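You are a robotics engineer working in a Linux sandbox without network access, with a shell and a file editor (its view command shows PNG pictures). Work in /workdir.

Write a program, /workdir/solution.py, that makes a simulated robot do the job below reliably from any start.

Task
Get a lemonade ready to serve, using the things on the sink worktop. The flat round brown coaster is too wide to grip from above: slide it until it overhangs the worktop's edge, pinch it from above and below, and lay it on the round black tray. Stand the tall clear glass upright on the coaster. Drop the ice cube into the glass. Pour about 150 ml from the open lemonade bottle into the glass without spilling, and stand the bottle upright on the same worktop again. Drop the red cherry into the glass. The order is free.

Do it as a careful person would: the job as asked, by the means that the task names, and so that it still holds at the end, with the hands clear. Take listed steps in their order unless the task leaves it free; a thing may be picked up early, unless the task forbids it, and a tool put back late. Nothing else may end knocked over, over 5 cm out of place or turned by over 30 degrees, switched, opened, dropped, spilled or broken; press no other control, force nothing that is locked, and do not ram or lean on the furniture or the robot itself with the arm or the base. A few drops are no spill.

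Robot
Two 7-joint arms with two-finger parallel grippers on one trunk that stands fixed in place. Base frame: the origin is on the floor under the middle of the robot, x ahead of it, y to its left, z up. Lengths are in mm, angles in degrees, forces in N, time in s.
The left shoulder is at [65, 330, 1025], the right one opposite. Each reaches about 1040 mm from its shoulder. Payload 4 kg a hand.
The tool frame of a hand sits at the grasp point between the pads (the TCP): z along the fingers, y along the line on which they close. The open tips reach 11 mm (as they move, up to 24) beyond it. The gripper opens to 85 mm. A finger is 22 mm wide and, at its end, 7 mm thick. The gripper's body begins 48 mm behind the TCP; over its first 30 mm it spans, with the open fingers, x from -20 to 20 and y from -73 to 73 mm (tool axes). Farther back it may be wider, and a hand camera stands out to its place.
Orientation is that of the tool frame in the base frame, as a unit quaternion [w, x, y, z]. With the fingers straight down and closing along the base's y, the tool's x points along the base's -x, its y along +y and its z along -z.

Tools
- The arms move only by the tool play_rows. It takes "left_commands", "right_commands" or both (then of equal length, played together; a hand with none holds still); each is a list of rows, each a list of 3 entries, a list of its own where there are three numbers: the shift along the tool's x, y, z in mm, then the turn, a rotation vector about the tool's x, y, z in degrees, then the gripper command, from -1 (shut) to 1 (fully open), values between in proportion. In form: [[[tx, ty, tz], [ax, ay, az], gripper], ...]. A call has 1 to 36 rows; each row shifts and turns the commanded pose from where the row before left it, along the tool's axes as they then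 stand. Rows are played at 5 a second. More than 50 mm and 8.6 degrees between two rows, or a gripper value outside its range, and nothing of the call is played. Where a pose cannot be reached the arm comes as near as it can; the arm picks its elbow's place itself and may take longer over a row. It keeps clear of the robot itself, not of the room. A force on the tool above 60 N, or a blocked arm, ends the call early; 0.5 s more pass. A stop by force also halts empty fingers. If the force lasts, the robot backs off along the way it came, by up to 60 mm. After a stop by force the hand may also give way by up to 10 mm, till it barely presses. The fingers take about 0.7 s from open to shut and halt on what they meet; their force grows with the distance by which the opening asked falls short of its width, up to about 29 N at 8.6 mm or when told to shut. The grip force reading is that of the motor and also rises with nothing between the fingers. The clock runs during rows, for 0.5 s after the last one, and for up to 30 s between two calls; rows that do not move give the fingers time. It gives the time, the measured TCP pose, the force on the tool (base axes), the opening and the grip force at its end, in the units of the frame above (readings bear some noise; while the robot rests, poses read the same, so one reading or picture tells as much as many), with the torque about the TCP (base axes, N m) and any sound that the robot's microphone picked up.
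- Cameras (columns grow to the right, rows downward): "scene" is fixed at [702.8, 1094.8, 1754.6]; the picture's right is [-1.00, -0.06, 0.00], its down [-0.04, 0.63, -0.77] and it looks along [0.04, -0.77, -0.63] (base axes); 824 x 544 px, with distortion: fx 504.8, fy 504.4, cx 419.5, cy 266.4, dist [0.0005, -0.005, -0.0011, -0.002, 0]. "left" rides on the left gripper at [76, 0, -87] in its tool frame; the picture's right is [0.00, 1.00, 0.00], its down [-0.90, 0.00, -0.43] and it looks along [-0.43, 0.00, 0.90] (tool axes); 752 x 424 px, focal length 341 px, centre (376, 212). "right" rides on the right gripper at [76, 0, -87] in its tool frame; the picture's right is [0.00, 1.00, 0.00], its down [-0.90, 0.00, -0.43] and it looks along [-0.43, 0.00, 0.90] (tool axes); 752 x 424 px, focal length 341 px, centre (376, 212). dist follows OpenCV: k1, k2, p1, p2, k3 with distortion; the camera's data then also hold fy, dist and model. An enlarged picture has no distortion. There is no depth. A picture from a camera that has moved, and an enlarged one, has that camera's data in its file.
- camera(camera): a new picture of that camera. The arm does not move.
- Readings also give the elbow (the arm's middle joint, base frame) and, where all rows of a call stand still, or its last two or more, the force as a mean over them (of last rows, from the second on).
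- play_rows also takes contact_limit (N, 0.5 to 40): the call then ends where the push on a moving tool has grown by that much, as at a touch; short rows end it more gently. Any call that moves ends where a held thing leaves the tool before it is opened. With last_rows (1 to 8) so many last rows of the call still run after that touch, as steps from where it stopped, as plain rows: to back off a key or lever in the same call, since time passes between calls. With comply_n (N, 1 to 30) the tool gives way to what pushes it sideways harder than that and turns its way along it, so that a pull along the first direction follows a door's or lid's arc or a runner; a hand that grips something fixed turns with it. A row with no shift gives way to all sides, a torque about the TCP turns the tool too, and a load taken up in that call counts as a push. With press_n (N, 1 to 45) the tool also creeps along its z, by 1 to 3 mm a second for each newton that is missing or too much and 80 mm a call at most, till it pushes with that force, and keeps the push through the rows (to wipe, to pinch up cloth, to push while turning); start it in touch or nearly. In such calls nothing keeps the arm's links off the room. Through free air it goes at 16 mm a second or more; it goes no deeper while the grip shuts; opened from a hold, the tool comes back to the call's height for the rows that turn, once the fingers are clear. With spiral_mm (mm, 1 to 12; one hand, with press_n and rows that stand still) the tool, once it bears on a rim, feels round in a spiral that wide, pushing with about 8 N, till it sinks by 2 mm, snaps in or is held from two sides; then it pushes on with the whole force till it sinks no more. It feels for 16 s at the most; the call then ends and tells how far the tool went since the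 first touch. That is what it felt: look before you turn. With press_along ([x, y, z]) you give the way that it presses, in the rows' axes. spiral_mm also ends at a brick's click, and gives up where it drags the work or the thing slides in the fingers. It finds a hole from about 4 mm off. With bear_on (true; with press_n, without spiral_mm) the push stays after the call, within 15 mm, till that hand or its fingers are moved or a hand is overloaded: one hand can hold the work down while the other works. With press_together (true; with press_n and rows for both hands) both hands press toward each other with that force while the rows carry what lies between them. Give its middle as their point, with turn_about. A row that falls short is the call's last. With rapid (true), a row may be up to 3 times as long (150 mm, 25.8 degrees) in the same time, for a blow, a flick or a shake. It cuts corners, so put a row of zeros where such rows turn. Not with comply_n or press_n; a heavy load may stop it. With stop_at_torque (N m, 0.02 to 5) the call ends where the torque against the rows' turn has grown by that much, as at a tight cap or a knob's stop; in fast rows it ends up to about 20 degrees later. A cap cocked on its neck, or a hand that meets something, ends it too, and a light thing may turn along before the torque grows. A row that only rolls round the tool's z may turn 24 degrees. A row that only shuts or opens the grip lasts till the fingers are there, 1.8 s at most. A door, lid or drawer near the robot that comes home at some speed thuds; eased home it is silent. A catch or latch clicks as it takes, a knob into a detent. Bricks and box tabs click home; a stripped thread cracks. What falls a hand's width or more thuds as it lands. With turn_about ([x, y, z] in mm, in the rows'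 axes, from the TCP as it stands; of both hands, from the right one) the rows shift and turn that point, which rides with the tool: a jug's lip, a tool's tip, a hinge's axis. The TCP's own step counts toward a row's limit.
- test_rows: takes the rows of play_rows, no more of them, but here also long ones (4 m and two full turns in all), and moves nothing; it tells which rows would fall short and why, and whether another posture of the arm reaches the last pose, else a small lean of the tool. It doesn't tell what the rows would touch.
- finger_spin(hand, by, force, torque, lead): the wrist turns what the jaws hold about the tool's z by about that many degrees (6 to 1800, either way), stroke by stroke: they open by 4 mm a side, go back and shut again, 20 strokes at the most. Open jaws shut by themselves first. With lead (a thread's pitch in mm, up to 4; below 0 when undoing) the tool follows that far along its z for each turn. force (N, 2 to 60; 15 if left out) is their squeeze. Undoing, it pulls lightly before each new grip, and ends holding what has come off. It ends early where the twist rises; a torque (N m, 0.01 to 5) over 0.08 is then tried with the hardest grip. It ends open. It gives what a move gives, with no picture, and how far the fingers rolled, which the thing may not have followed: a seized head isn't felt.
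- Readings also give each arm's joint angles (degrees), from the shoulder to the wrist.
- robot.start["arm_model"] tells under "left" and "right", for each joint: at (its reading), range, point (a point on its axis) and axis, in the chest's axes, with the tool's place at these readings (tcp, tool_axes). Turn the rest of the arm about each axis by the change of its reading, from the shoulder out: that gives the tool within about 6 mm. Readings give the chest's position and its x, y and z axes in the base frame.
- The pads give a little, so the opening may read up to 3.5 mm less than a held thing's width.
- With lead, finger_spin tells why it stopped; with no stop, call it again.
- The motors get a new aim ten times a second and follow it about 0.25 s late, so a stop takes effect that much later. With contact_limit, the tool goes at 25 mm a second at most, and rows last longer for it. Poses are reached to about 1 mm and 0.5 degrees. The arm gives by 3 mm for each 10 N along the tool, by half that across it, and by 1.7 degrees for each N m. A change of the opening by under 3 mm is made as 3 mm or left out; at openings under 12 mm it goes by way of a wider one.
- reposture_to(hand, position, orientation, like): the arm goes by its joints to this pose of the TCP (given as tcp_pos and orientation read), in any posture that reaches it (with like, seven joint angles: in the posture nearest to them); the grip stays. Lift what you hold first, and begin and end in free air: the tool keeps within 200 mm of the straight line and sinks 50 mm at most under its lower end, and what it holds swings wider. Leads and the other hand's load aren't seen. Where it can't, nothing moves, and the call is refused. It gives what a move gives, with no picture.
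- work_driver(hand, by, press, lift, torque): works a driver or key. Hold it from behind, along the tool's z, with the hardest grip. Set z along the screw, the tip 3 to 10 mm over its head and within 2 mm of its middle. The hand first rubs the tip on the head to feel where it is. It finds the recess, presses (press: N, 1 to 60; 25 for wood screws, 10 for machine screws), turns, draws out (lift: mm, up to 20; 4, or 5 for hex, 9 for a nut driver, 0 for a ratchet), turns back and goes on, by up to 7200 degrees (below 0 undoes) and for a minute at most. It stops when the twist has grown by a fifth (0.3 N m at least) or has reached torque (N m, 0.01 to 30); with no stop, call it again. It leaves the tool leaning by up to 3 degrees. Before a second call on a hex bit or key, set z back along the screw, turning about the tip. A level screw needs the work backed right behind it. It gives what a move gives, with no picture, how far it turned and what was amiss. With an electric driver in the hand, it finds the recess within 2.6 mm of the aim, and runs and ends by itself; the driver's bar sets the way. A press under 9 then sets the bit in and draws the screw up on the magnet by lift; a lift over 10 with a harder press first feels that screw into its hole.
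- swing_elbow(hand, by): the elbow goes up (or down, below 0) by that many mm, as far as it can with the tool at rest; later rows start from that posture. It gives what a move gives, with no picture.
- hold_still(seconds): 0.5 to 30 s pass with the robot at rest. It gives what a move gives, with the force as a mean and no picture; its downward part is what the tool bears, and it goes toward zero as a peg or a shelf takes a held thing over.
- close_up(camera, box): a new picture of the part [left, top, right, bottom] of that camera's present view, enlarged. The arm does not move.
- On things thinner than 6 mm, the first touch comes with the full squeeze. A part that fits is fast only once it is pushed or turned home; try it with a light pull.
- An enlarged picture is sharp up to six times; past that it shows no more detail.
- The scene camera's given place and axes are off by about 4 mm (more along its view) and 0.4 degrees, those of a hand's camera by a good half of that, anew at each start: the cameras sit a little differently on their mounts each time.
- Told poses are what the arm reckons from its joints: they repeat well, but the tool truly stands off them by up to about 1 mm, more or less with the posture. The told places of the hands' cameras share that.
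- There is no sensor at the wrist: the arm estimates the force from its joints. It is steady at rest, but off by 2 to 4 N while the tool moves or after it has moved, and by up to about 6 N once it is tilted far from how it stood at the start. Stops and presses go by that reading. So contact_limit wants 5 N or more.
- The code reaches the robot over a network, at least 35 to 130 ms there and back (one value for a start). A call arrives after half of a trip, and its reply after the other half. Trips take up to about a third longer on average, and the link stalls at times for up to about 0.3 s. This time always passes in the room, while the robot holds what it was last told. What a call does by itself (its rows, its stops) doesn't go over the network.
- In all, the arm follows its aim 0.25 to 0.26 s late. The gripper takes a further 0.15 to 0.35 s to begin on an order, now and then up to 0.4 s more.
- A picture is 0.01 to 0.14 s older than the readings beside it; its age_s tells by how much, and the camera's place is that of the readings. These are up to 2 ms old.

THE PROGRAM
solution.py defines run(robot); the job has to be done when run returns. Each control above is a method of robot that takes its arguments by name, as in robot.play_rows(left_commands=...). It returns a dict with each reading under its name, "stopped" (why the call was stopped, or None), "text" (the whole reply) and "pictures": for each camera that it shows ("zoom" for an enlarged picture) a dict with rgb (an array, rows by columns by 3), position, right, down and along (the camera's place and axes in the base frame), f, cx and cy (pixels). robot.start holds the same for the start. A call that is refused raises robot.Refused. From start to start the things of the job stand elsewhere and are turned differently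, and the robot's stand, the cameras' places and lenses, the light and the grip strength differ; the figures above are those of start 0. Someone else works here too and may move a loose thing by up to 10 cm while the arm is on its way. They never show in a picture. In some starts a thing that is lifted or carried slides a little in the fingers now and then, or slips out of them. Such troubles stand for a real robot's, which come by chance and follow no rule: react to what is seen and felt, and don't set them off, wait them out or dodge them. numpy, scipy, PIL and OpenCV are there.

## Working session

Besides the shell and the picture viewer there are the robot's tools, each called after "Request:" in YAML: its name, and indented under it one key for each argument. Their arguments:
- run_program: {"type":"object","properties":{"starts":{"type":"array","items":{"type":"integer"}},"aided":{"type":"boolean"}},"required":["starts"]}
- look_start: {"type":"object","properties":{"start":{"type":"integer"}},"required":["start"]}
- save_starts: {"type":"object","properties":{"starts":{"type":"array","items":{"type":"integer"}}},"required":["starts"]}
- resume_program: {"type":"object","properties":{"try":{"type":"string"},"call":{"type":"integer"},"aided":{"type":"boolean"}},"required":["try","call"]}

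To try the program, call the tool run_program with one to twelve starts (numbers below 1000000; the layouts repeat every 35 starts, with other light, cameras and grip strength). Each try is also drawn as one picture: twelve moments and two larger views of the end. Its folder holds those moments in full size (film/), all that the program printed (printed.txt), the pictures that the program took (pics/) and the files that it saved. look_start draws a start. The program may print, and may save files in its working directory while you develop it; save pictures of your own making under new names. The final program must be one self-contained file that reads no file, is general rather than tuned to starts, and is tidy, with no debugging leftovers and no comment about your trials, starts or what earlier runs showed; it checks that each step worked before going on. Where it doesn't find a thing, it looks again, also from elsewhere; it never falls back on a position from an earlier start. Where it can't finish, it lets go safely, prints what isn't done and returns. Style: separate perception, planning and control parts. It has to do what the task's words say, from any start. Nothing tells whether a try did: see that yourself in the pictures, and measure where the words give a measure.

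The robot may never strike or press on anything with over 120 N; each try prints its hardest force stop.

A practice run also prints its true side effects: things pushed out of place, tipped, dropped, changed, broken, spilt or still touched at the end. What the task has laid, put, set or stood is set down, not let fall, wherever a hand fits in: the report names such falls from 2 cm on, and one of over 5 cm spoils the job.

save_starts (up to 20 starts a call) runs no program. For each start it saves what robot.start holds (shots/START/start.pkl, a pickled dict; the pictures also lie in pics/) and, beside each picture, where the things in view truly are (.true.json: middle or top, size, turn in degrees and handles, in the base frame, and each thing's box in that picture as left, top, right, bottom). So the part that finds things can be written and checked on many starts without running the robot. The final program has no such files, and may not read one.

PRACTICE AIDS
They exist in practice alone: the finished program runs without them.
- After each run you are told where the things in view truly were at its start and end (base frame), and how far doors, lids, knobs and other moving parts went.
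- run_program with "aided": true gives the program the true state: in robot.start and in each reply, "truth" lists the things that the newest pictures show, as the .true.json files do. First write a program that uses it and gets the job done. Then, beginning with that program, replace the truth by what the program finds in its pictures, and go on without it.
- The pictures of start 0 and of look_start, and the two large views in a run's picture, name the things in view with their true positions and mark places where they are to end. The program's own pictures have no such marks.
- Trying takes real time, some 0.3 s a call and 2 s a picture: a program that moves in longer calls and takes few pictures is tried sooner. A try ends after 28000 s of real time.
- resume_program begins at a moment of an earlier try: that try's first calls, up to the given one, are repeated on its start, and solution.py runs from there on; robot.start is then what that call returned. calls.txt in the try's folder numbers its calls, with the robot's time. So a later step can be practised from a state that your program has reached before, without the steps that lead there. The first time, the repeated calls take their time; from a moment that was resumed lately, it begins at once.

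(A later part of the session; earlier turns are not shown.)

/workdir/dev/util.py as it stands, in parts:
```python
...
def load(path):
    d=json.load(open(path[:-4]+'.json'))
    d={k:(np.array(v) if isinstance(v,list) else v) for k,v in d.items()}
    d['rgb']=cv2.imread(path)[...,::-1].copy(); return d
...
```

```bash
cd /workdir; cat src/20_picture.py src/30_arm.py src/32_planner.py
```

```text
# ======================================================================
# Perception
# ======================================================================

class Picture:
    """A camera picture with its geometry and the maps that are derived from it."""

    def __init__(self, data, hidden=()):
        self.rgb = data["rgb"]
        self.position = np.array(data["position"], float)
        self.axes = np.array([data["right"], data["down"], data["along"]], float)
        self.focal = np.array([data["f"], data.get("fy", data["f"])])
        self.centre = np.array([data["cx"], data["cy"]])
        self.dist = np.array(data.get("dist", np.zeros(5)), float)
        self.free = np.ones(self.rgb.shape[:2], np.float32)
        for part in hidden:
            outline = cv2.convexHull(np.clip(self.project(part), -4000, 4000).astype(np.int32))
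            cv2.fillConvexPoly(self.free, outline, 0.0)

    def project(self, points):
        seen = ((np.asarray(points) - self.position) @ self.axes.T).astype(np.float32)
        depth = np.maximum(seen[..., 2], 1.0)
        x, y = seen[..., 0] / depth, seen[..., 1] / depth
        if self.dist.any():
            k1, k2, p1, p2, k3 = self.dist
            r = np.minimum(x * x + y * y, 2.0)
            bulge = 1 + r * (k1 + r * (k2 + r * k3))
            x, y = (x * bulge + 2 * p1 * x * y + p2 * (r + 2 * x * x),
                    y * bulge + 2 * p2 * x * y + p1 * (r + 2 * y * y))
        return (np.stack([x, y], -1) * self.focal + self.centre).astype(np.float32)

    def pixel_size(self, point):
        """Millimetres per pixel at a point."""
        return max(float((point - self.position) @ self.axes[2]), 1.0) / self.focal[0]

    @staticmethod
    def sample(image, pixels):
        """The values of a map at these pixels; zero outside of it."""
        flat = pixels.reshape(-1, 2)
        padded = np.zeros((-(-len(flat) // 1024) * 1024, 2), np.float32)
        padded[:len(flat)] = flat
        values = cv2.remap(image, padded.reshape(-1, 1024, 2), None, cv2.INTER_LINEAR)
        return values.reshape(len(padded), -1)[:len(flat)].reshape(pixels.shape[:-1] + image.shape[2:])

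    def shows(self, points):
        return self.sample(self.free, self.project(points))

    @cached_property
    def colour(self):
        """Logarithms of red, green and blue, without the camera's colour cast."""
        logs = np.log(cv2.GaussianBlur(self.rgb.astype(np.float32), (0, 0), 0.7) + 25.0)
        return logs - np.median(logs - logs.mean(2, keepdims=True), axis=(0, 1))

    @cached_property
    def edges(self):
        """Per pixel: the doubled direction of an edge or line, as long as it stands out (0 to 1)."""
        gx = cv2.Scharr(self.colour, cv2.CV_32F, 1, 0) / 32
        gy = cv2.Scharr(self.colour, cv2.CV_32F, 0, 1) / 32
        tensor = np.dstack([(gx * gx - gy * gy).mean(2), (2 * gx * gy).mean(2), (gx * gx + gy * gy).mean(2)])
        tensor = cv2.GaussianBlur(tensor, (0, 0), 0.9)
        energy = tensor[..., 2]
        grain = max(4 * float(np.median(energy[energy > 0])), 2e-5)
        around = cv2.GaussianBlur(energy, (0, 0), 3.0)
        return tensor[..., :2] * (self.free / (0.7 * energy + 0.6 * around + grain))[..., None]

    def support(self, points, tangents):
        """How well an edge in the picture runs through each point along its tangent."""
        pixels = self.project(points)
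        along = self.project(points + tangents) - pixels
        a, b = along[..., 0], along[..., 1]
        found = self.sample(self.edges, pixels)
        return (found[..., 0] * (b * b - a * a) - found[..., 1] * 2 * a * b) / (a * a + b * b + 1e-12)


def hoop(radius, height, count):
    """Points and tangents of a level circle."""
    points = circle(1.0, count)
    return points * radius + UP * height, np.cross(UP, points)


def grid(centre, reach, step):
    """Points of a level square around a centre, in rows and columns."""
    offsets = np.arange(-round(reach / step), round(reach / step) + 1) * step
    x, y = np.meshgrid(offsets, offsets, indexing="ij")
    return centre + np.stack([x, y, np.zeros_like(x)], -1)


def in_parts(score, places, size=3000):
    """Scores many places, a part at a time."""
    return np.concatenate([score(places[i:i + size]) for i in range(0, len(places), size)])


def best_place(score, places, step):
    """The place that scores highest, refined from its grid to a fraction of a millimetre."""
    while True:
        values = in_parts(score, places)
        place = places[values.argmax()]
        if step < 0.5:
            return place, float(values.max())
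        places, step = grid(place, step, step / 3).reshape(-1, 3), step / 3


def tray_score(pictures, places):
    rim, along = hoop(TRAY_RADIUS - 1, TRAY_RIM, 48)
    return np.mean([p.support(places[:, None] + rim, along).mean(1) for p in pictures], 0)


def line_scores(pictures, origin, normals, offsets, span):
    """Support for level lines, one for each normal and each offset from the origin."""
    scores = []
    for normal in normals:
        along = np.cross(UP, normal)
        points = origin + offsets[:, None, None] * normal + span[:, None] * along
        seen = sum(p.shows(points).sum(1) for p in pictures)
        scores.append(sum(p.support(points, along).sum(1) for p in pictures) / (seen + len(span) / 4))
    return np.array(scores)


def nearest_line(scores, offsets):
    """The offset of the first clear line, going outward."""
    peaks = (scores == ndimage.maximum_filter1d(scores, 7)) & (scores >= 0.6 * scores.max())
    return float(offsets[peaks.argmax()])


def find_front(pictures, tray):
    """Azimuth into the worktop, and how far its front edge lies before the tray's middle."""
    azimuths = azimuth_of(tray) + np.arange(-60, 60, 0.5)
    offsets = np.arange(TRAY_RADIUS + 10, 340, 2.0)
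    scores = line_scores(pictures, tray, [-heading(a) for a in azimuths], offsets, np.linspace(-450, 450, 60))
    best = scores.max(1).argmax()
    return azimuths[best], nearest_line(scores[best], offsets)


# ======================================================================
# Planning
# ======================================================================

SIDES = ("right", "left")
OTHER = {"left": "right", "right": "left"}


class Arm:
    """Kinematics of one arm, for many postures at once (angles in degrees)."""

    def __init__(self, model, chest, chest_axes):
        axes = np.array(chest_axes, float)
        self.rest = np.array(model["at"])
        self.low, self.high = np.array(model["range"]).T
        self.points = np.array(chest) + np.array(model["point"]) @ axes
        self.axes = unit(np.array(model["axis"]) @ axes)
        self.tcp = np.array(chest) + np.array(model["tcp"]) @ axes
        self.tool = (np.array(model["tool_axes"]) @ axes).T
        self.skews = np.array([np.cross(np.eye(3), a) for a in self.axes])
        self.shoulder = vec(self.points[0], self.points[1][2])

    def forward(self, q):
        """TCP, tool axes, and a point on and the direction of each joint's axis."""
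        angles = np.radians(q - self.rest)
        R, t = np.tile(np.eye(3), (len(q), 1, 1)), np.zeros((len(q), 3))
        points, axes = [], []
        for k, skew in enumerate(self.skews):
            points.append(R @ self.points[k] + t)
            axes.append(R @ self.axes[k])
            a = angles[:, k, None, None]
            R = R @ (np.eye(3) + np.sin(a) * skew + (1 - np.cos(a)) * (skew @ skew))
            t = points[-1] - R @ self.points[k]
        return R @ self.tcp + t, R @ self.tool, np.stack(points, 1), np.stack(axes, 1)

    def solve(self, q, p, R, rounds):
        """Postures near q that reach the poses with a high elbow, and what they miss in mm."""
        lever = 250.0
        for step in range(rounds + 1):
            at, axes_now, points, axes = self.forward(q)
            spin = Rotation.from_matrix(R @ axes_now.transpose(0, 2, 1)).as_rotvec()
            error = np.hstack([p - at, lever * spin])
            miss = np.linalg.norm(error, axis=1)
            if step == rounds:
                return q, miss
            J = np.concatenate([np.cross(axes, at[:, None] - points), lever * axes], 2)
            inverse = J @ np.linalg.inv(J.transpose(0, 2, 1) @ J + 100.0 * np.eye(6))
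            wish = np.zeros_like(q)
            if step < rounds - 2:
                wish[:, :3] = np.cross(axes[:, :3], points[:, 3:4] - points[:, :3])[..., 2] / 1500
                wish[:, 2] -= 0.05 * np.radians(q[:, 2])
                wish += 0.01 * (np.maximum(self.low + 25 - q, 0) - np.maximum(q - self.high + 25, 0))
            error -= np.einsum("njk,nj->nk", J, wish)
            change = np.degrees(wish + np.einsum("njk,nk->nj", inverse, error))
            change /= np.maximum(1.0, np.abs(change).max(1, keepdims=True) / 25.0)
            q = np.clip(q + change, self.low, self.high)

    def seeds(self, p, R, bend):
        """Plain elbow-up postures from which to solve for these poses."""
        wrist = p - WRIST_LENGTH * R[:, :, 2] - self.shoulder
        q = np.tile([0.0, 25.0, 0.0, 95.0, 0.0, bend, 0.0], (len(p), 1))
        q[:, 0] = np.degrees(np.arctan2(wrist[:, 1], wrist[:, 0])) * np.sign(self.axes[0][2])
        _, axes_now, _, axes = self.forward(q)
        sense = np.sign(np.einsum("nk,nk->n", axes[:, 6], axes_now[:, :, 2]))
        rest = axes_now.transpose(0, 2, 1) @ R
        roll = np.arctan2(rest[:, 1, 0] - rest[:, 0, 1], rest[:, 0, 0] + rest[:, 1, 1])
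        q[:, 6] = np.degrees(roll) * sense
        return np.clip(q, self.low, self.high)

    def slack(self, q):
        """Degrees left to the nearest joint limit."""
        return np.minimum(q - self.low, self.high - q).min(-1)


@dataclass
class Route:
    """Poses that a hand passes in straight lines, and what to keep clear on the way."""
    side: str
    poses: list
    cost: float = 0.0
    opening: float = OPEN
    load: np.ndarray = None       # points of what is held, in the tool frame
    ignore: tuple = ()            # things that the hand is meant to touch
    postures: np.ndarray = None   # joint angles at the poses, once the route is judged


class Judge:
    """Tells which routes the arms can follow without touching anything, and ranks them."""

    MARGIN = 6.0

    def __init__(self, arms, world, postures):
        self.arms, self.world, self.postures = arms, world, postures

    def links(self, side, q):
        """Balls (middles, radius) along an arm, from its base to the hand."""
        tcp, _, joints, _ = self.arms[side].forward(q)
        base = joints[:, 0] - UP * 150
        knots = [base, joints[:, 1], joints[:, 3], joints[:, 5], tcp]
        shares = np.linspace(0, 1, 7)[:, None, None]
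        return np.concatenate([a + shares * (b - a) for a, b in zip(knots, knots[1:])]).transpose(1, 0, 2), 55.0

    def body_gap(self, side, points):
        """Distance of points from the other arm, and from this arm's own column."""
        other = OTHER[side]
        balls, radius = self.links(other, self.postures[other][None])
        shoulder = self.arms[side].shoulder
        gap = World.gap_to_cylinder(points, shoulder, 65.0, 70.0)
        return np.minimum(gap, cKDTree(balls[0]).query(points, distance_upper_bound=200.0)[0] - radius - 25.0)

    def hand_gap(self, route):
        """The least room that hand and load have on a route; below zero it is blocked."""
        poses = route.poses[:1]
        for a, b in zip(route.poses, route.poses[1:]):
            distance, angle = a.gap(b)
            count = 1 + int(max(distance / 20, angle / 5))
            poses += a.toward(b, np.arange(1, count + 1) / count)
        shape = hand_points(route.opening)
        keep = np.where(np.arange(len(shape)) < PAD_POINTS, -1.0, 4.0)
        if route.load is not None:
            shape, keep = np.vstack([shape, route.load]), np.r_[keep, np.full(len(route.load), -8.0)]
        points = np.array([pose.place(shape) for pose in poses])
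        if (self.world.gap_to_room(points) < keep).any():
            return -1.0
        gap = self.world.gap_to_things(points, route.ignore).min() - self.MARGIN
        return gap if gap < 0 else min(gap, self.body_gap(route.side, points[::2, ::2]).min())

    def arm_gap(self, side, q):
        """The room that elbow and forearm have in these postures."""
        balls, radius = self.links(side, q)
        balls = balls[:, 13:21]
        lowest = balls - UP * radius / 2
        gap = np.minimum(self.world.gap_to_things(lowest), self.world.gap_to_room(lowest))
        other, _ = self.links(OTHER[side], self.postures[OTHER[side]][None])
        return np.minimum(gap, cKDTree(other[0]).query(balls)[0] - radius - 20.0).min(1) - radius

    def follow(self, side, routes, q):
        """Tracks routes of equal length from postures q; returns the postures and a cost for each."""
        arm = self.arms[side]
        postures, cost = [], np.zeros(len(routes))
        slack, gap = np.full(len(routes), 99.0), np.full(len(routes), 99.0)
        for k in range(len(routes[0].poses)):
            legs = [(r.poses[max(k - 1, 0)], r.poses[k]) for r in routes]
            count = 1 + int(max(max(distance / 70, angle / 14) for distance, angle in (a.gap(b) for a, b in legs)))
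            steps = [a.toward(b, np.arange(1, count + 1) / count) for a, b in legs]
            for i in range(count):
                p, R = np.array([s[i].p for s in steps]), np.array([s[i].R for s in steps])
                last = i == count - 1
                q, miss = arm.solve(q, p, R, 10 if last else 5)
                cost[miss > (2.0 if last else 8.0)] = np.inf
                slack, gap = np.minimum(slack, arm.slack(q)), np.minimum(gap, self.arm_gap(side, q))
                cost += np.maximum(0, np.abs(q[:, 4]) - 120) / 100
            postures.append(q)
        postures = np.stack(postures, 1)
        cost += np.maximum(0, 15 - slack) / 6 + np.maximum(0, 35 - postures[:, :, 3].min(1)) / 10
        cost += np.maximum(0, 25 - gap) / 15
        cost[(gap < 0) | (slack < 1.0)] = np.inf
        return postures, cost

    def ranked(self, routes, start=None):
        """The routes that can be done, best first: from the posture given, or from any."""
        clear = []
        for route in routes:
            gap = self.hand_gap(route)
            if gap >= 0:
                clear.append(replace(route, cost=route.cost + max(0.0, 25 - gap) / 12))
        good = []
        for side, count in sorted({(r.side, len(r.poses)) for r in clear}):
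            group = [r for r in clear if (r.side, len(r.poses)) == (side, count)]
            if start is None:
                arm = self.arms[side]
                p, R = np.array([r.poses[0].p for r in group]), np.array([r.poses[0].R for r in group])
                q = np.vstack([arm.solve(arm.seeds(p, R, bend), p, R, 25)[0] for bend in (50.0, -50.0)])
                group = group * 2
            else:
                q = np.tile(start, (len(group), 1))
            postures, costs = self.follow(side, group, q)
            good += [replace(r, postures=qs, cost=r.cost + c)
                     for r, qs, c in zip(group, postures, costs) if np.isfinite(c)]
        return sorted(good, key=lambda r: r.cost)

    def swing_is_clear(self, side, start, goal):
        """Whether the hand stays clear while the joints turn evenly from one posture to another."""
        q = start + np.linspace(0, 1, 20)[:, None] * (goal - start)
        p, R, _, _ = self.arms[side].forward(q)
        points = p[:, None] + hand_points(OPEN) @ R.transpose(0, 2, 1)
        return min(self.world.gap_to_room(points).min(), self.world.gap_to_things(points).min()) > 12
```

```bash
cd /workdir; cat dev/exp_base.py dev/exp1.py dev/exp2.py dev/util.py dev/build.sh dev/pv.py dev/pr.sh dev/summ.py
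```

```text
import pickle, time
class H:
    def __init__(s,robot,side):
        s.robot,s.side=robot,side; s.r=robot.start; s.g=1.0
        st=pickle.load(open('/workdir/shots/0/start.pkl','rb')) if 'arm_model' not in robot.start else robot.start
        s.arm=Arm(st['arm_model'][side],st['chest position'],st['chest axes'])
        if side+'_tcp_pos' not in s.r: s.r=robot.hold_still(seconds=0.5)
        if s.r[side+'_finger_force']>10: s.g=-1.0
    @property
    def pose(s):
        q=s.r[s.side+'_orientation']
        return Pose(np.array(s.r[s.side+'_tcp_pos']),Rotation.from_quat([*q[1:],q[0]]).as_matrix())
    def log(s,tag):
        r=s.r;k=s.side+'_'
        extra=[l for l in r['text'].split('\n') if not l.startswith(('left_','right_','chest','clock')) and 'joints allow' not in l]
        print(f"{r['clock']:6.1f} {s.side[0]} {tag:10s}",r[k+'tcp_pos'],'F',r.get(k+'mean force',r[k+'wrist_force']),'T',r[k+'torque'],'w',r[k+'gripper_width'],r[k+'finger_force'],'q',[round(x) for x in r[k+'joint angles']],r['stopped'] or '',extra or '')
    def rows(s,poses,step=40,deg=8,grips=None):
        a=s.pose;out=[]
        for i,b in enumerate(poses):
            d,ang=a.gap(b);n=max(1,int(np.ceil(max(d/step,ang/deg))))
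            c=a
            for e in a.toward(b,np.arange(1,n+1)/n):
                out.append([[float(x) for x in c.local(e.p)],[float(x) for x in np.degrees(Rotation.from_matrix(c.R.T@e.R).as_rotvec())],s.g if grips is None else grips[i]]);c=e
            a=b
        if grips is not None: s.g=grips[-1]
        return out
    def go(s,*poses,step=40,deg=8,tag='go',grips=None,**kw):
        rows=s.rows(poses,step,deg,grips)
        for i in range(0,len(rows),36):
            s.r=s.robot.play_rows(**{s.side+'_commands':rows[i:i+36]},**kw); s.log(tag)
            if s.r['stopped']:
                if 'contact_limit' in kw: break
                raise RuntimeError('stopped')
    def grip(s,w):
        s.g=float(w/42.5-1); s.r=s.robot.play_rows(**{s.side+'_commands':[[[0,0,0],[0,0,0],s.g]]}); s.log('grip')
    def ik(s,P):
        best=None
        for b in (50,-50):
            q,m=s.arm.solve(s.arm.seeds(P.p[None],P.R[None],b),P.p[None],P.R[None],40)
            sc=m[0]-s.arm.slack(q)[0]*0.01+abs(q[0,4])*0.002
            if best is None or sc<best[0]: best=(sc,q[0],m[0])
        return best[1:]
    def rep(s,P):
        q,m=s.ik(P); print('   ik',q.round(),round(m,1))
        u=Rotation.from_matrix(P.R).as_quat()
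        s.r=s.robot.reposture_to(hand=s.side,position=[float(x) for x in P.p],orientation=[float(u[3]),*map(float,u[:3])],like=[float(x) for x in q]); s.log('rep')
    def still(s,t=1):
        s.r=s.robot.hold_still(seconds=t); s.log('still')
def proj(p,X):
    d=np.array(X)-p['position']; z=d@p['along']
    return p['cx']+p['f']*(d@p['right'])/z, p['cy']+p['f']*(d@p['down'])/z, z
def zoom(robot,X,r):
    p=SCENE[0];u,v,z=proj(p,X);h=r*p['f']/z
    u=np.clip(u,1.5*h,824-1.5*h);v=np.clip(v,h,544-h)
    return robot.close_up(camera='scene',box=[int(u-h*1.5),int(v-h),int(u+h*1.5),int(v+h)])
SCENE=[None]
def truth(r,name=None):
    T={t['name']:t for t in r['truth']}
    if name: print('   truth',T.get(name)); return np.array(T[name]['centre'])
    return T
def run(robot):
    SCENE[0]=robot.start['pictures']['scene']
    R=H(robot,'right');L=H(robot,'left')
    c=truth(robot.start,'coaster');tray=truth(robot.start,'round tray');edge=tray[0]-230
    az=-20
    O=aim(az,75)
    tip=np.array([0,0,24.])
    R.grip(55)
    low=np.array([-11,0,20.3])
    top=holding(low,vec(c+heading(az)*57,910),O)
    R.rep(top.backed(170))
    R.go(top.moved(UP*15));robot.camera(camera='right')
    R.go(top.moved(-UP*10),step=3,contact_limit=5,tag='touch')
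    print(R.pose.place(low))
    end=c-heading(az)*(c[0]-edge-14)/heading(az)[0]
    z=R.pose.place(low)[2]+1.5
    R.go(holding(low,vec(c+heading(az)*57,z),O))
    R.go(holding(low,vec(end+heading(az)*42,z),O),step=10,tag='drag');print(end)
    robot.camera(camera='right')
    c=truth(zoom(robot,vec([edge,c[1]],930),120),'coaster')
    R.go(R.pose.moved(heading(-20)*8),R.pose.moved(UP*60+heading(-20)*8))
    R.grip(50)
    c=truth(robot.camera(camera='right'),'coaster')
    assert abs(c[0]-edge-14)<7
    R.go(R.pose.at_height(1120))
    az=35
    O=aim(az,0,90)
    pin=holding(tip,vec(c,913)-heading(az)*36,O)
    R.rep(pin.backed(60).at_height(1120))
    R.go(pin.backed(60))
    robot.camera(camera='right')
    R.go(pin,step=12)
    zoom(robot,c,120)
    R.grip(0)
    truth(zoom(robot,c,120),'coaster')
    robot.camera(camera='right')
    R.go(R.pose.moved(UP*80),step=20)
    c=truth(zoom(robot,R.pose.p,150),'coaster')
    loc=R.pose.local(c);print('in hand',loc)
    far=loc+np.array([0,0,50.])
    O=aim(30,32,90)
    lay=holding(far,vec(tray,914+3)+heading(30)*50,O)
    R.go(lay.moved(UP*70),step=30)
    R.go(lay.moved(UP*2),step=10)
    truth(zoom(robot,tray,150),'coaster')
    for w in (20,35,50,65):
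        R.grip(w)
        truth(robot.camera(camera='right'),'coaster')
    zoom(robot,tray,150)
    R.go(R.pose.moved(-heading(30)*25),step=6)
    truth(zoom(robot,tray,150),'coaster')
    R.go(R.pose.backed(60),R.pose.backed(60).at_height(1150))
    c=truth(robot.camera(camera='right'),'coaster')
    assert c[2]<920
    # glass
    g=truth(robot.camera(camera='scene'),'tall glass')
    R.grip(85)
    az=-10
    G=Pose(vec(g,1010),aim(az,10))
    R.rep(G.backed(130).at_height(1150))
    R.go(G.backed(130))
    R.go(G,step=15);R.grip(0)
    R.go(R.pose.moved(UP*45),step=15)
    P=Pose(vec(c,1010+10+35),aim(35,10))
    R.go(P,step=30)
    R.go(P.moved(-UP*28),step=10)
    R.go(P.moved(-UP*45),step=3,contact_limit=5)
    R.grip(85)
    R.go(R.pose.backed(120),step=20)
    g=truth(robot.camera(camera='right'),'tall glass')
    # ice
    i=truth(robot.camera(camera='scene'),'ice cube')
    I=Pose(vec(i,910+23),aim(24,80))
    L.grip(55)
    L.rep(I.at_height(1220))
    L.go(I.backed(100));robot.camera(camera='left')
    L.go(I,step=20);L.grip(0);robot.camera(camera='left')
    L.go(I.at_height(1120),step=30)
    i=truth(robot.camera(camera='left'),'ice cube');loc=L.pose.local(i);print(loc)
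    D=holding(loc,vec(g,1060+22),aim(-30,50))
    L.go(D.moved(UP*30),D,step=30)
    robot.camera(camera='right');robot.camera(camera='left')
    L.grip(45)
    truth(robot.camera(camera='right'),'ice cube');robot.camera(camera='left')
    L.go(L.pose.backed(100).at_height(1200));L.grip(85)
    # bottle
    b=truth(robot.camera(camera='scene'),'lemonade bottle')
    B=Pose(vec(b,1010),aim(15,0))
    L.go(Pose(B.backed(200).at_height(1100).p,aim(15,0)));robot.camera(camera='left')
    L.go(B.backed(130))
    L.go(B,step=15);L.still();L.grip(0)
    L.go(L.pose.moved(UP*45),step=10);L.still()
    truth(robot.camera(camera='scene'),'lemonade bottle')
def hzoom(robot,H_,X,r):
    P=H_.pose
    p=dict(position=P.place([76,0,-87]),right=P.R@[0,1,0],down=P.R@[-0.9035,0,-0.4285],along=P.R@[-0.4285,0,0.9035],f=341.1,cx=376,cy=212)
    u,v,z=proj(p,X);h=r*p['f']/z
    u=np.clip(u,1.77*h,752-1.77*h);v=np.clip(v,h,424-h)
    return robot.close_up(camera=H_.side,box=[int(u-h*1.77),int(v-h),int(u+h*1.77),int(v+h)])
def run(robot):
    SCENE[0]=robot.camera(camera='scene')['pictures']['scene']
    R=H(robot,'right');L=H(robot,'left');L.g=-1
    g=np.array([769,50,920.])
    R.go(Pose(vec(g-heading(50)*170,1035),aim(50,0)))
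    az=-10;d=heading(az-90)
    lip=np.array([133,11,0.])
    def at(t,h=22):
        return holding(lip,vec(g-d*8,1070+h),turn(heading(az),t)@aim(az,0))
    L.go(Pose(vec(g-d*170,1055),aim(az,0)),step=20,deg=4)
    robot.camera(camera='right')
    L.go(at(30,70),at(45,50),at(60,30),step=15,deg=4)
    for t in (60,66,70,73,76,78,80,82,84,86,88,90):
        L.go(at(t),deg=1)
        L.still(3);L.still(1)
        print('tilt',t);truth(robot.camera(camera='right'),'lemonade bottle')
        if t in (76,84,90): zoom(robot,g+UP*100,130)
    L.go(at(70),at(60,30),at(45,50),at(30,70),Pose(vec(g-d*170,1055),aim(az,0)),step=15,deg=4);L.still(2)
    robot.camera(camera='right');robot.camera(camera='left');zoom(robot,g+UP*80,100)
    for pitch in (0,20,40):
        R.go(holding(np.array([76,0,-87.])+np.array([-0.4285,0,0.9035])*300,g+UP*75,aim(50,pitch)))
        hzoom(robot,R,g+UP*75,95)
import json,cv2,glob,numpy as np,pickle
def load(path):
    d=json.load(open(path[:-4]+'.json'))
    d={k:(np.array(v) if isinstance(v,list) else v) for k,v in d.items()}
    d['rgb']=cv2.imread(path)[...,::-1].copy(); return d
def rp(run,n): return load(glob.glob('/workdir/runs/%03d*/pics/%03d_*.png'%(run,n))[0])
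def proj(p,X):
    d=np.array(X)-p['position']; z=d@p['along']
    return np.stack([p['cx']+p['f']*(d@p['right'])/z, p['cy']+p['f']*(d@p['down'])/z],-1)
def ring(c,r,z,n=90):
    a=np.arange(n)*2*np.pi/n; return np.c_[c[0]+r*np.cos(a),c[1]+r*np.sin(a),np.full(n,z)]
def crop(p,X,curves,S=3,pad=25):
    uv=proj(p,X);lo=np.maximum(uv.min(0)-pad,0).astype(int);hi=(uv.max(0)+pad).astype(int)
    im=cv2.resize(p['rgb'][lo[1]:hi[1],lo[0]:hi[0],::-1],None,fx=S,fy=S,interpolation=cv2.INTER_CUBIC)
    for c in curves:
        for u,v in (proj(p,c)-lo)*S: cv2.circle(im,(int(u),int(v)),1,(0,255,0),-1)
    return im
def side(ims,out='/workdir/dev/v.png'):
    h=max(i.shape[0] for i in ims); cv2.imwrite(out,np.hstack([np.pad(i,((0,h-i.shape[0]),(0,4),(0,0))) for i in ims]))
#!/bin/bash
cd /workdir; cat src/*.py "$@" > solution.py; python3 -m py_compile solution.py
import sys,glob; sys.path.insert(0,'/workdir/dev')
from mont import mont
run=glob.glob('/workdir/runs/%s*'%sys.argv[1])[0]
cols=int(sys.argv[2]);sc=float(sys.argv[3])
fs=[]
for n in sys.argv[4:]:
    if n.startswith('f'): fs+= [(n,f) for f in glob.glob(run+'/film/%02d_*.png'%int(n[1:]))]
    else: fs+=[(f.split('/')[-1][:-4],f) for f in sorted(glob.glob(run+'/pics/%03d_*.png'%int(n)))]
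mont(fs,'/workdir/dev/v.png',cols=cols,scale=sc)
#!/bin/bash
cat /workdir/runs/$1*/printed.txt | sed -e "s/'size': [^]]*\], //" -e "s/\['stops so far[^]]*\]//" -e "s/ T \[[^]]*\]//" -e "s/{'name': //" -e "s/'centre': //" -e "s/'foot_top_z'://" | cut -c1-${2:-200}
import json,pickle,glob,os
for s in sorted(int(x) for x in os.listdir('shots')):
    t=json.load(open(f'shots/{s}/pics/000_scene.true.json'))['things']
    d=pickle.load(open(f'shots/{s}/start.pkl','rb'))
    p=d['pictures']['scene']
    o={x['name']:x for x in t}
    f=lambda n: (' '.join('%4d'%v for v in o[n]['centre'][:2])+('' if 'box' in o[n] else '!')) if n in o else '   ---   '
    w=[x for x in t if 'top' in x]
    print('%2d'%s,'co',f('coaster'),'tr',f('round tray'),'gl',f('tall glass'),'ice',f('ice cube'),'bo',f('lemonade bottle'),'ch',f('cocktail cherry'),[(x['name'][:5],x['top'],x['size'],x['yaw']) for x in w])
print()
for s in sorted(int(x) for x in os.listdir('shots')):
    t=json.load(open(f'shots/{s}/pics/000_scene.true.json'))['things']
    d=pickle.load(open(f'shots/{s}/start.pkl','rb'))
    p=d['pictures']['scene']
    print(s,[round(v) for v in d['left_tcp_pos']],[round(v) for v in d['right_tcp_pos']],p['position'].round(),p['along'].round(2),p['f'],p['rgb'].shape[:2],d['chest position'][2], len(t))
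import collections
c=collections.defaultdict(set)
for s in range(35):
    for x in json.load(open(f'shots/{s}/pics/000_scene.true.json'))['things']: c[x['name']].add(tuple(x['size']))
print(c)
```

```bash
cd /workdir; python3 dev/summ.py | cut -c1-220; python3 -c "
import pickle;d=pickle.load(open('shots/0/start.pkl','rb'));print(d.keys());print(d['arm_model']);print(d['text'][:3000])"; cat shots/0/pics/000_scene.true.json | head -80
```

```text
 0 co  642 -441 tr  770   50 gl  787 -449 ice  573  356 bo  766  587 ch  610 -130 [('right', [838.0, 90.0, 910.0], [1173.0, 596.0], -90.0)]
 1 co  641 -342 tr  720   50 gl  588 -205 ice  573  474 bo  678  361 ch  560 -130 [('right', [788.0, 90.0, 910.0], [1173.0, 596.0], -90.0)]
 2 co  724 -350 tr  820   50 gl  865 -358 ice  612  431 bo  921  491 ch  660 -130 [('right', [888.0, 90.0, 910.0], [1173.0, 596.0], -90.0)]
 3 co  534 -479 tr  720  -50 gl  802 -306 ice  642  280 bo  792  380 ch  560 -230 [('right', [788.0, -10.0, 910.0], [1173.0, 596.0], -90.0)]
 4 co  182 -715 tr  544 -474 gl  445 -911 ice  427 -283 bo  908 -185 ch  304 -488 [('right', [621.0, -493.0, 910.0], [1173.0, 596.0], -135.0)]
 5 co  624 -229 tr  720   50 gl  810 -311 ice  782  284 bo  518  434 ch  560 -130 [('right', [788.0, 91.0, 910.0], [1173.0, 596.0], -90.0)]
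 6 co  633   45 tr  720  350 gl  954 -102 ice  557  577 bo  656  792 ch  560  170 [('right', [788.0, 391.0, 910.0], [1173.0, 596.0], -90.0)]
 7 co  695 -215 tr  820   50 gl  702 -343 ice  727  362 bo  613  283 ch  660 -130 [('right', [888.0, 90.0, 910.0], [1173.0, 596.0], -90.0)]
 8 co  647 -214 tr  720   50 gl  959 -305 ice  805  387 bo  582  434 ch  560 -130 [('right', [788.0, 90.0, 910.0], [1173.0, 596.0], -90.0)]
 9 co  644 -297 tr  770   50 gl  802 -349 ice  608  486 bo  818  325 ch  610 -130 [('right', [838.0, 90.0, 910.0], [1173.0, 596.0], -90.0)]
10 co  632 -512 tr  720    0 gl  734 -484 ice  731  302 bo  857  482 ch  560 -180 [('right', [788.0, 41.0, 910.0], [1173.0, 596.0], -90.0)]
11 co  799 -464 tr  820    0 gl  865 -249 ice  739  350 bo  661  484 ch  660 -180 [('right', [888.0, 40.0, 910.0], [1173.0, 596.0], -90.0)]
12 co  530 -494 tr  720  -50 gl  810 -497 ice  600  199 bo  709  437 ch  560 -230 [('right', [788.0, -10.0, 910.0], [1173.0, 596.0], -90.0)]
13 co  544 -241 tr  720  150 gl  969 -220 ice  629  459 bo  692  570 ch  560  -30 [('right', [788.0, 190.0, 910.0], [1173.0, 596.0], -90.0)]
14 co  793 -313 tr  770  150 gl  960 -212 ice  691  471 bo  614  581 ch  610  -30 [('right', [838.0, 190.0, 910.0], [1173.0, 596.0], -90.0)]
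15 co  711 -321 tr  720    0 gl  841 -427 ice  594  306 bo  521  373 ch  560 -180 [('right', [788.0, 40.0, 910.0], [1173.0, 596.0], -90.0)]
16 co  604 -322 tr  720   50 gl  924 -375 ice  636  322 bo  710  528 ch  560 -130 [('right', [788.0, 90.0, 910.0], [1173.0, 596.0], -90.0)]
17 co  656 -515 tr  720  -50 gl  526 -492 ice  557  229 bo  774  249 ch  560 -230 [('right', [788.0, -10.0, 910.0], [1173.0, 596.0], -90.0)]
18 co  752 -371 tr  720  100 gl  875 -271 ice  577  501 bo  803  352 ch  560  -80 [('right', [788.0, 140.0, 910.0], [1173.0, 596.0], -90.0)]
19 co  693 -416 tr  770   50 gl  726 -202 ice  702  481 bo  843  520 ch  610 -130 [('right', [838.0, 90.0, 910.0], [1173.0, 596.0], -90.0)]
20 co  633 -107 tr  720  250 gl  930 -127 ice  524  512 bo  704  706 ch  560   70 [('right', [788.0, 290.0, 910.0], [1173.0, 596.0], -90.0)]
21 co  621 -270 tr  720   50 gl  806 -328 ice  569  324 bo  719  519 ch  560 -130 [('right', [788.0, 90.0, 910.0], [1173.0, 596.0], -90.0)]
22 co  635 -520 tr  820  -50 gl  885 -288 ice  655  263 bo  944  216 ch  660 -230 [('right', [888.0, -10.0, 910.0], [1173.0, 596.0], -90.0)]
23 co  780 -370 tr  720    0 gl  968 -298 ice  765  324 bo  661  454 ch  560 -180 [('right', [788.0, 40.0, 910.0], [1173.0, 596.0], -90.0)]
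24 co  758 -129 tr  720  150 gl  771 -313 ice  759  362 bo  870  386 ch  560  -30 [('right', [788.0, 190.0, 910.0], [1173.0, 596.0], -90.0)]
25 co  668 -340 tr  770  100 gl  887 -266 ice  563  315 bo  738  487 ch  610  -80 [('right', [838.0, 140.0, 910.0], [1173.0, 596.0], -90.0)]
26 co  407 -810 tr  580 -509 gl  355 -950 ice  607 -235 bo  800 -316 ch  339 -523 [('right', [657.0, -528.0, 910.0], [1173.0, 596.0], -135.0)]
27 co  717 -257 tr  720  150 gl  764 -136 ice  781  419 bo  619  602 ch  560  -30 [('right', [788.0, 190.0, 910.0], [1173.0, 596.0], -90.0)]
28 co  660 -407 tr  770    0 gl  732 -284 ice  761  373 bo  613  320 ch  610 -180 [('right', [838.0, 40.0, 910.0], [1173.0, 596.0], -90.0)]
29 co  635 -285 tr  720  100 gl  855 -259 ice  686  351 bo  535  403 ch  560  -80 [('right', [788.0, 140.0, 910.0], [1173.0, 596.0], -90.0)]
30 co  794 -289 tr  720    0 gl  628 -425 ice  539  231 bo  699  344 ch  560 -180 [('right', [788.0, 40.0, 910.0], [1173.0, 596.0], -90.0)]
31 co  558 -341 tr  720   50 gl  921 -336 ice  764  382 bo  746  490 ch  560 -130 [('right', [788.0, 90.0, 910.0], [1173.0, 596.0], -90.0)]
32 co  620 -307 tr  720   50 gl  636 -449 ice  522  352 bo  807  551 ch  560 -130 [('right', [788.0, 90.0, 910.0], [1173.0, 596.0], -90.0)]
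33 co  629 -438 tr  720   50 gl  845 -256 ice  775  283 bo  588  537 ch  560 -130 [('right', [788.0, 90.0, 910.0], [1173.0, 596.0], -90.0)]
34 co  785 -131 tr  720  150 gl  816 -265 ice  551  387 bo  561  470 ch  560  -30 [('right', [788.0, 190.0, 910.0], [1173.0, 596.0], -90.0)]

0 [374, 335, 1129] [253, -620, 1271] [ 703. 1095. 1755.] [ 0.04 -0.77 -0.63] 504.8 (544, 824) 1024.8 7
1 [359, 113, 1271] [330, -180, 1271] [ 443. -897. 2229.] [ 0.1   0.57 -0.81] 644.0 (544, 824) 1025.0 7
2 [357, 119, 1271] [337, -168, 1270] [ 285. 1012. 1688.] [ 0.49 -0.68 -0.55] 660.0 (544, 824) 1024.7 7
3 [374, 335, 1129] [287, -244, 1271] [ 839. -885. 2342.] [-0.14  0.52 -0.84] 665.1 (544, 824) 1024.8 7
4 [374, 336, 1129] [269, -373, 1270] [ -227. -1363.  1319.] [ 0.58  0.76 -0.28] 740.0 (544, 824) 1024.8 7
5 [499, 335, 1130] [310, -214, 1271] [  547. -1011.  1517.] [ 0.03  0.86 -0.51] 616.0 (544, 824) 1024.6 8
6 [308, 217, 1271] [373, -336, 1129] [ 930. -438. 2038.] [-0.2   0.57 -0.79] 558.3 (544, 824) 1025.0 7
7 [499, 335, 1130] [334, -173, 1271] [ 739. -641. 2041.] [-0.07  0.48 -0.87] 553.7 (544, 824) 1024.8 7
8 [360, 108, 1271] [328, -185, 1271] [ 222.  829. 1874.] [ 0.47 -0.57 -0.68] 651.4 (544, 824) 1024.9 7
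9 [360, 107, 1271] [332, -177, 1271] [ 536. -663. 1984.] [ 0.08  0.53 -0.84] 488.7 (544, 824) 1024.9 7
10 [374, 336, 1130] [290, -239, 1271] [  217. -1039.  1302.] [ 0.4   0.86 -0.31] 704.5 (544, 824) 1024.8 7
11 [374, 335, 1129] [274, -606, 1271] [  34. -532. 1961.] [ 0.55  0.42 -0.73] 740.0 (544, 824) 1024.6 7
12 [374, 336, 1129] [288, -241, 1271] [  885. -1338.  1829.] [-0.19  0.82 -0.54] 740.0 (544, 824) 1025.1 7
13 [336, 170, 1271] [343, -155, 1271] [ 452. 1067. 1847.] [ 0.34 -0.67 -0.66] 655.5 (544, 824) 1024.8 7
14 [346, 148, 1271] [306, -580, 1272] [ -89. -823. 1399.] [ 0.63  0.7  -0.33] 740.0 (544, 824) 1024.7 7
15 [374, 335, 1129] [289, -240, 1271] [  26.    5. 1508.] [ 0.71  0.04 -0.71] 398.5 (544, 824) 1024.7 7
16 [374, 335, 1129] [324, -192, 1271] [ 790. -939. 1654.] [-0.15  0.8  -0.58] 565.5 (544, 824) 1024.6 7
17 [373, 335, 1129] [287, -359, 1271] [ 803. -830. 1937.] [-0.17  0.59 -0.79] 552.9 (544, 824) 1024.6 7
18 [356, 121, 1271] [284, -599, 1271] [ 892. -715. 2043.] [-0.3   0.52 -0.8 ] 592.7 (544, 824) 1025.0 7
19 [374, 336, 1129] [338, -164, 1271] [ 563.  870. 1964.] [ 0.21 -0.59 -0.78] 602.5 (544, 824) 1024.7 7
20 [312, 210, 1271] [356, -120, 1271] [ 928. -419. 2010.] [-0.24  0.53 -0.81] 559.8 (544, 824) 1024.8 7
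21 [374, 335, 1130] [336, -170, 1271] [ 501. 1000. 1812.] [ 0.24 -0.7  -0.67] 618.6 (544, 824) 1024.8 7
22 [499, 336, 1130] [314, -208, 1272] [ 834. -940. 2334.] [-0.09  0.52 -0.85] 709.2 (544, 824) 1024.7 7
23 [363, 98, 1269] [297, -230, 1271] [ 926. -826. 2332.] [-0.17  0.53 -0.83] 662.7 (544, 824) 1024.9 7
24 [358, 115, 1271] [315, -205, 1271] [ 939. -763. 1739.] [-0.28  0.7  -0.65] 664.2 (544, 824) 1024.9 7
25 [356, 120, 1271] [284, -598, 1271] [ 875. -980. 1775.] [-0.31  0.74 -0.6 ] 616.9 (544, 824) 1024.8 7
26 [374, 336, 1129] [260, -272, 1271] [-444. -905. 1781.] [ 0.67  0.36 -0.65] 596.4 (544, 824) 1024.9 7
27 [351, 137, 1271] [342, -157, 1271] [  693. -1050.  1981.] [-0.05  0.76 -0.65] 682.0 (544, 824) 1024.8 7
28 [373, 335, 1129] [265, -611, 1270] [ 940. -656. 2099.] [-0.31  0.44 -0.84] 560.5 (544, 824) 1024.9 7
29 [358, 118, 1271] [316, -204, 1271] [  595. -1003.  1383.] [-0.    0.93 -0.38] 662.3 (544, 824) 1024.8 7
30 [373, 334, 1129] [314, -207, 1271] [ 613. -748. 1968.] [-0.02  0.56 -0.83] 504.0 (544, 824) 1024.8 7
31 [363, 100, 1270] [301, -226, 1271] [ 314. 1265. 1994.] [ 0.31 -0.73 -0.61] 740.0 (544, 824) 1024.9 7
32 [500, 335, 1130] [321, -196, 1271] [ 521. 1185. 2158.] [ 0.14 -0.67 -0.73] 693.1 (544, 824) 1024.7 8
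33 [364, 96, 1269] [318, -200, 1271] [ 237. 1168. 2070.] [ 0.35 -0.65 -0.67] 740.0 (544, 824) 1024.8 7
34 [374, 335, 1129] [338, -165, 1271] [ 975. -551. 1965.] [-0.27  0.55 -0.79] 598.8 (544, 824) 1024.9 7
defaultdict(<class 'set'>, {'coaster': {(100.0, 100.0, 6.0)}, 'round tray': {(350.0, 350.0, 24.0)}, 'tall glass': {(64.0, 62.0, 150.0)}, 'ice cube': {(26.0, 26.0, 24.0)}, 'lemonade bottle': {(66.0, 66.0, 233.0)}, 'right 
dict_keys(['stopped', 'text', 'clock', 'left_tcp_pos', 'left_orientation', 'left_wrist_force', 'left_torque', 'left_gripper_width', 'left_finger_force', 'left_joint angles', 'left_elbow', 'right_tcp_pos', 'right_orientation', 'right_wrist_force', 'right_torque', 'right_gripper_width', 'right_finger_force', 'right_joint angles', 'right_elbow', 'chest position', 'chest axes', 'pictures', 'arm_model'])
{'left': {'at': [93.51, 9.15, 109.01, 92.96, -8.62, 90.09, -164.24], 'range': [[-175.0, 175.0], [-126.0, 126.0], [-175.0, 175.0], [2.0, 145.0], [-175.0, 175.0], [-117.0, 117.0], [-175.0, 175.0]], 'point': [[60.0, 330.0, -128.4], [65.4, 329.7, 0.0], [69.7, 295.9, 207.7], [69.3, 256.4, 414.5], [271.7, 306.9, 413.6], [373.7, 335.4, 413.7], [373.6, 335.3, 246.3]], 'axis': [[0.0, 0.0, -1.0], [0.9981, -0.0612, 0.0], [-0.0097, -0.1587, 0.9873], [-0.268, 0.9516, 0.1503], [0.9626, 0.271, 0.0007], [-0.271, 0.9626, 0.0005], [-0.0011, 0.0002, -1.0]], 'slides': [False, False, False, False, False, False, False], 'tcp': [373.4, 335.3, 104.2], 'tool_axes': [[-1.0, 0.0006, 0.0011], [0.0006, 1.0, 0.0002], [-0.0011, 0.0002, -1.0]]}, 'right': {'at': [-45.01, 8.91, 15.59, 54.82, -2.62, 116.58, -120.77], 'range': [[-175.0, 175.0], [-126.0, 126.0], [-175.0, 175.0], [2.0, 145.0], [-175.0, 175.0], [-117.0, 117.0], [-175.0, 175.0]], 'point': [[60.0, -330.0, -128.4], [56.2, -333.8,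 0.0], [74.7, -361.3, 207.8], [103.3, -381.2, 415.4], [204.2, -538.3, 508.4], [252.8, -619.6, 555.8], [252.9, -619.5, 388.3]], 'axis': [[0.0, 0.0, 1.0], [0.7072, 0.707, 0.0], [-0.1095, 0.1095, -0.9879], [0.8689, 0.4933, -0.0416], [-0.4577, 0.7684, -0.4473], [0.8593, 0.5114, -0.0007], [0.0007, 0.0003, 1.0]], 'slides': [False, False, False, False, False, False, False], 'tcp': [252.8, -619.6, 246.3], 'tool_axes': [[-1.0, 0.0003, 0.0007], [0.0003, 1.0, -0.0003], [-0.0007, -0.0003, -1.0]]}}
clock: 0.0
left_tcp_pos: [373.7, 335.1, 1129.0]
left_orientation: [-0.001, 0.001, 1.0, 0.0]
left_wrist_force: [0.0, 0.0, 0.0]
left_torque: [0.0, 0.0, 0.0]
left_gripper_width: 85.1
left_finger_force: 0.1
left_joint angles: [93.5, 9.1, 109.0, 93.0, -8.6, 90.1, -164.2]
left_elbow: [68.8, 255.9, 1438.9]
right_tcp_pos: [252.6, -619.7, 1271.0]
right_orientation: [0.0, 0.0, 1.0, 0.0]
right_wrist_force: [0.0, 0.0, 0.0]
right_torque: [0.0, 0.0, 0.0]
right_gripper_width: 85.1
right_finger_force: 0.0
right_joint angles: [-45.0, 8.9, 15.6, 54.8, -2.6, 116.6, -120.8]
right_elbow: [102.9, -381.2, 1440.1]
chest position: [0.0, -0.1, 1024.8]
chest axes: [[1.0, -0.0004, 0.0], [0.0004, 1.0, 0.0], [0.0, 0.0, 1.0]]
{"time_s": 0.0, "things": [{"name": "coaster", "centre": [642.0, -441.0, 913.0], "size": [100.0, 100.0, 6.0], "yaw": 153.0, "tilt": 0, "foot_top_z": [910.0, 916.0], "box": [449, 165, 479, 181]}, {"name": "round tray", "centre": [770.0, 50.0, 922.0], "size": [350.0, 350.0, 24.0], "yaw": 180.0, "tilt": 0, "foot_top_z": [910.0, 934.0], "box": [350, 219, 484, 305]}, {"name": "tall glass", "centre": [787.0, -449.0, 985.0], "size": [64.0, 62.0, 150.0], "yaw": 128.0, "tilt": 0, "foot_top_z": [910.0, 1060.0], "box": [411, 126, 431, 176]}, {"name": "ice cube", "centre": [573.0, 356.0, 922.0], "size": [26.0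, 26.0, 24.0], "yaw": 114.0, "tilt": 0, "foot_top_z": [910.0, 934.0], "box": [491, 343, 507, 359]}, {"name": "lemonade bottle", "centre": [766.0, 587.0, 1026.0], "size": [66.0, 66.0, 233.0], "yaw": -25.0, "tilt": 0, "foot_top_z": [910.0, 1143.0], "box": [379, 359, 419, 462]}, {"name": "right sink unit worktop", "top": [838.0, 90.0, 910.0], "size": [1173.0, 596.0], "yaw": -90.0}, {"name": "cocktail cherry", "centre": [610.0, -130.0, 919.0], "size": [21.0, 20.0, 19.0], "yaw": 180.0, "tilt": 0, "foot_top_z": [910.0, 929.0], "box": [472, 220, 479, 227]}]}
```

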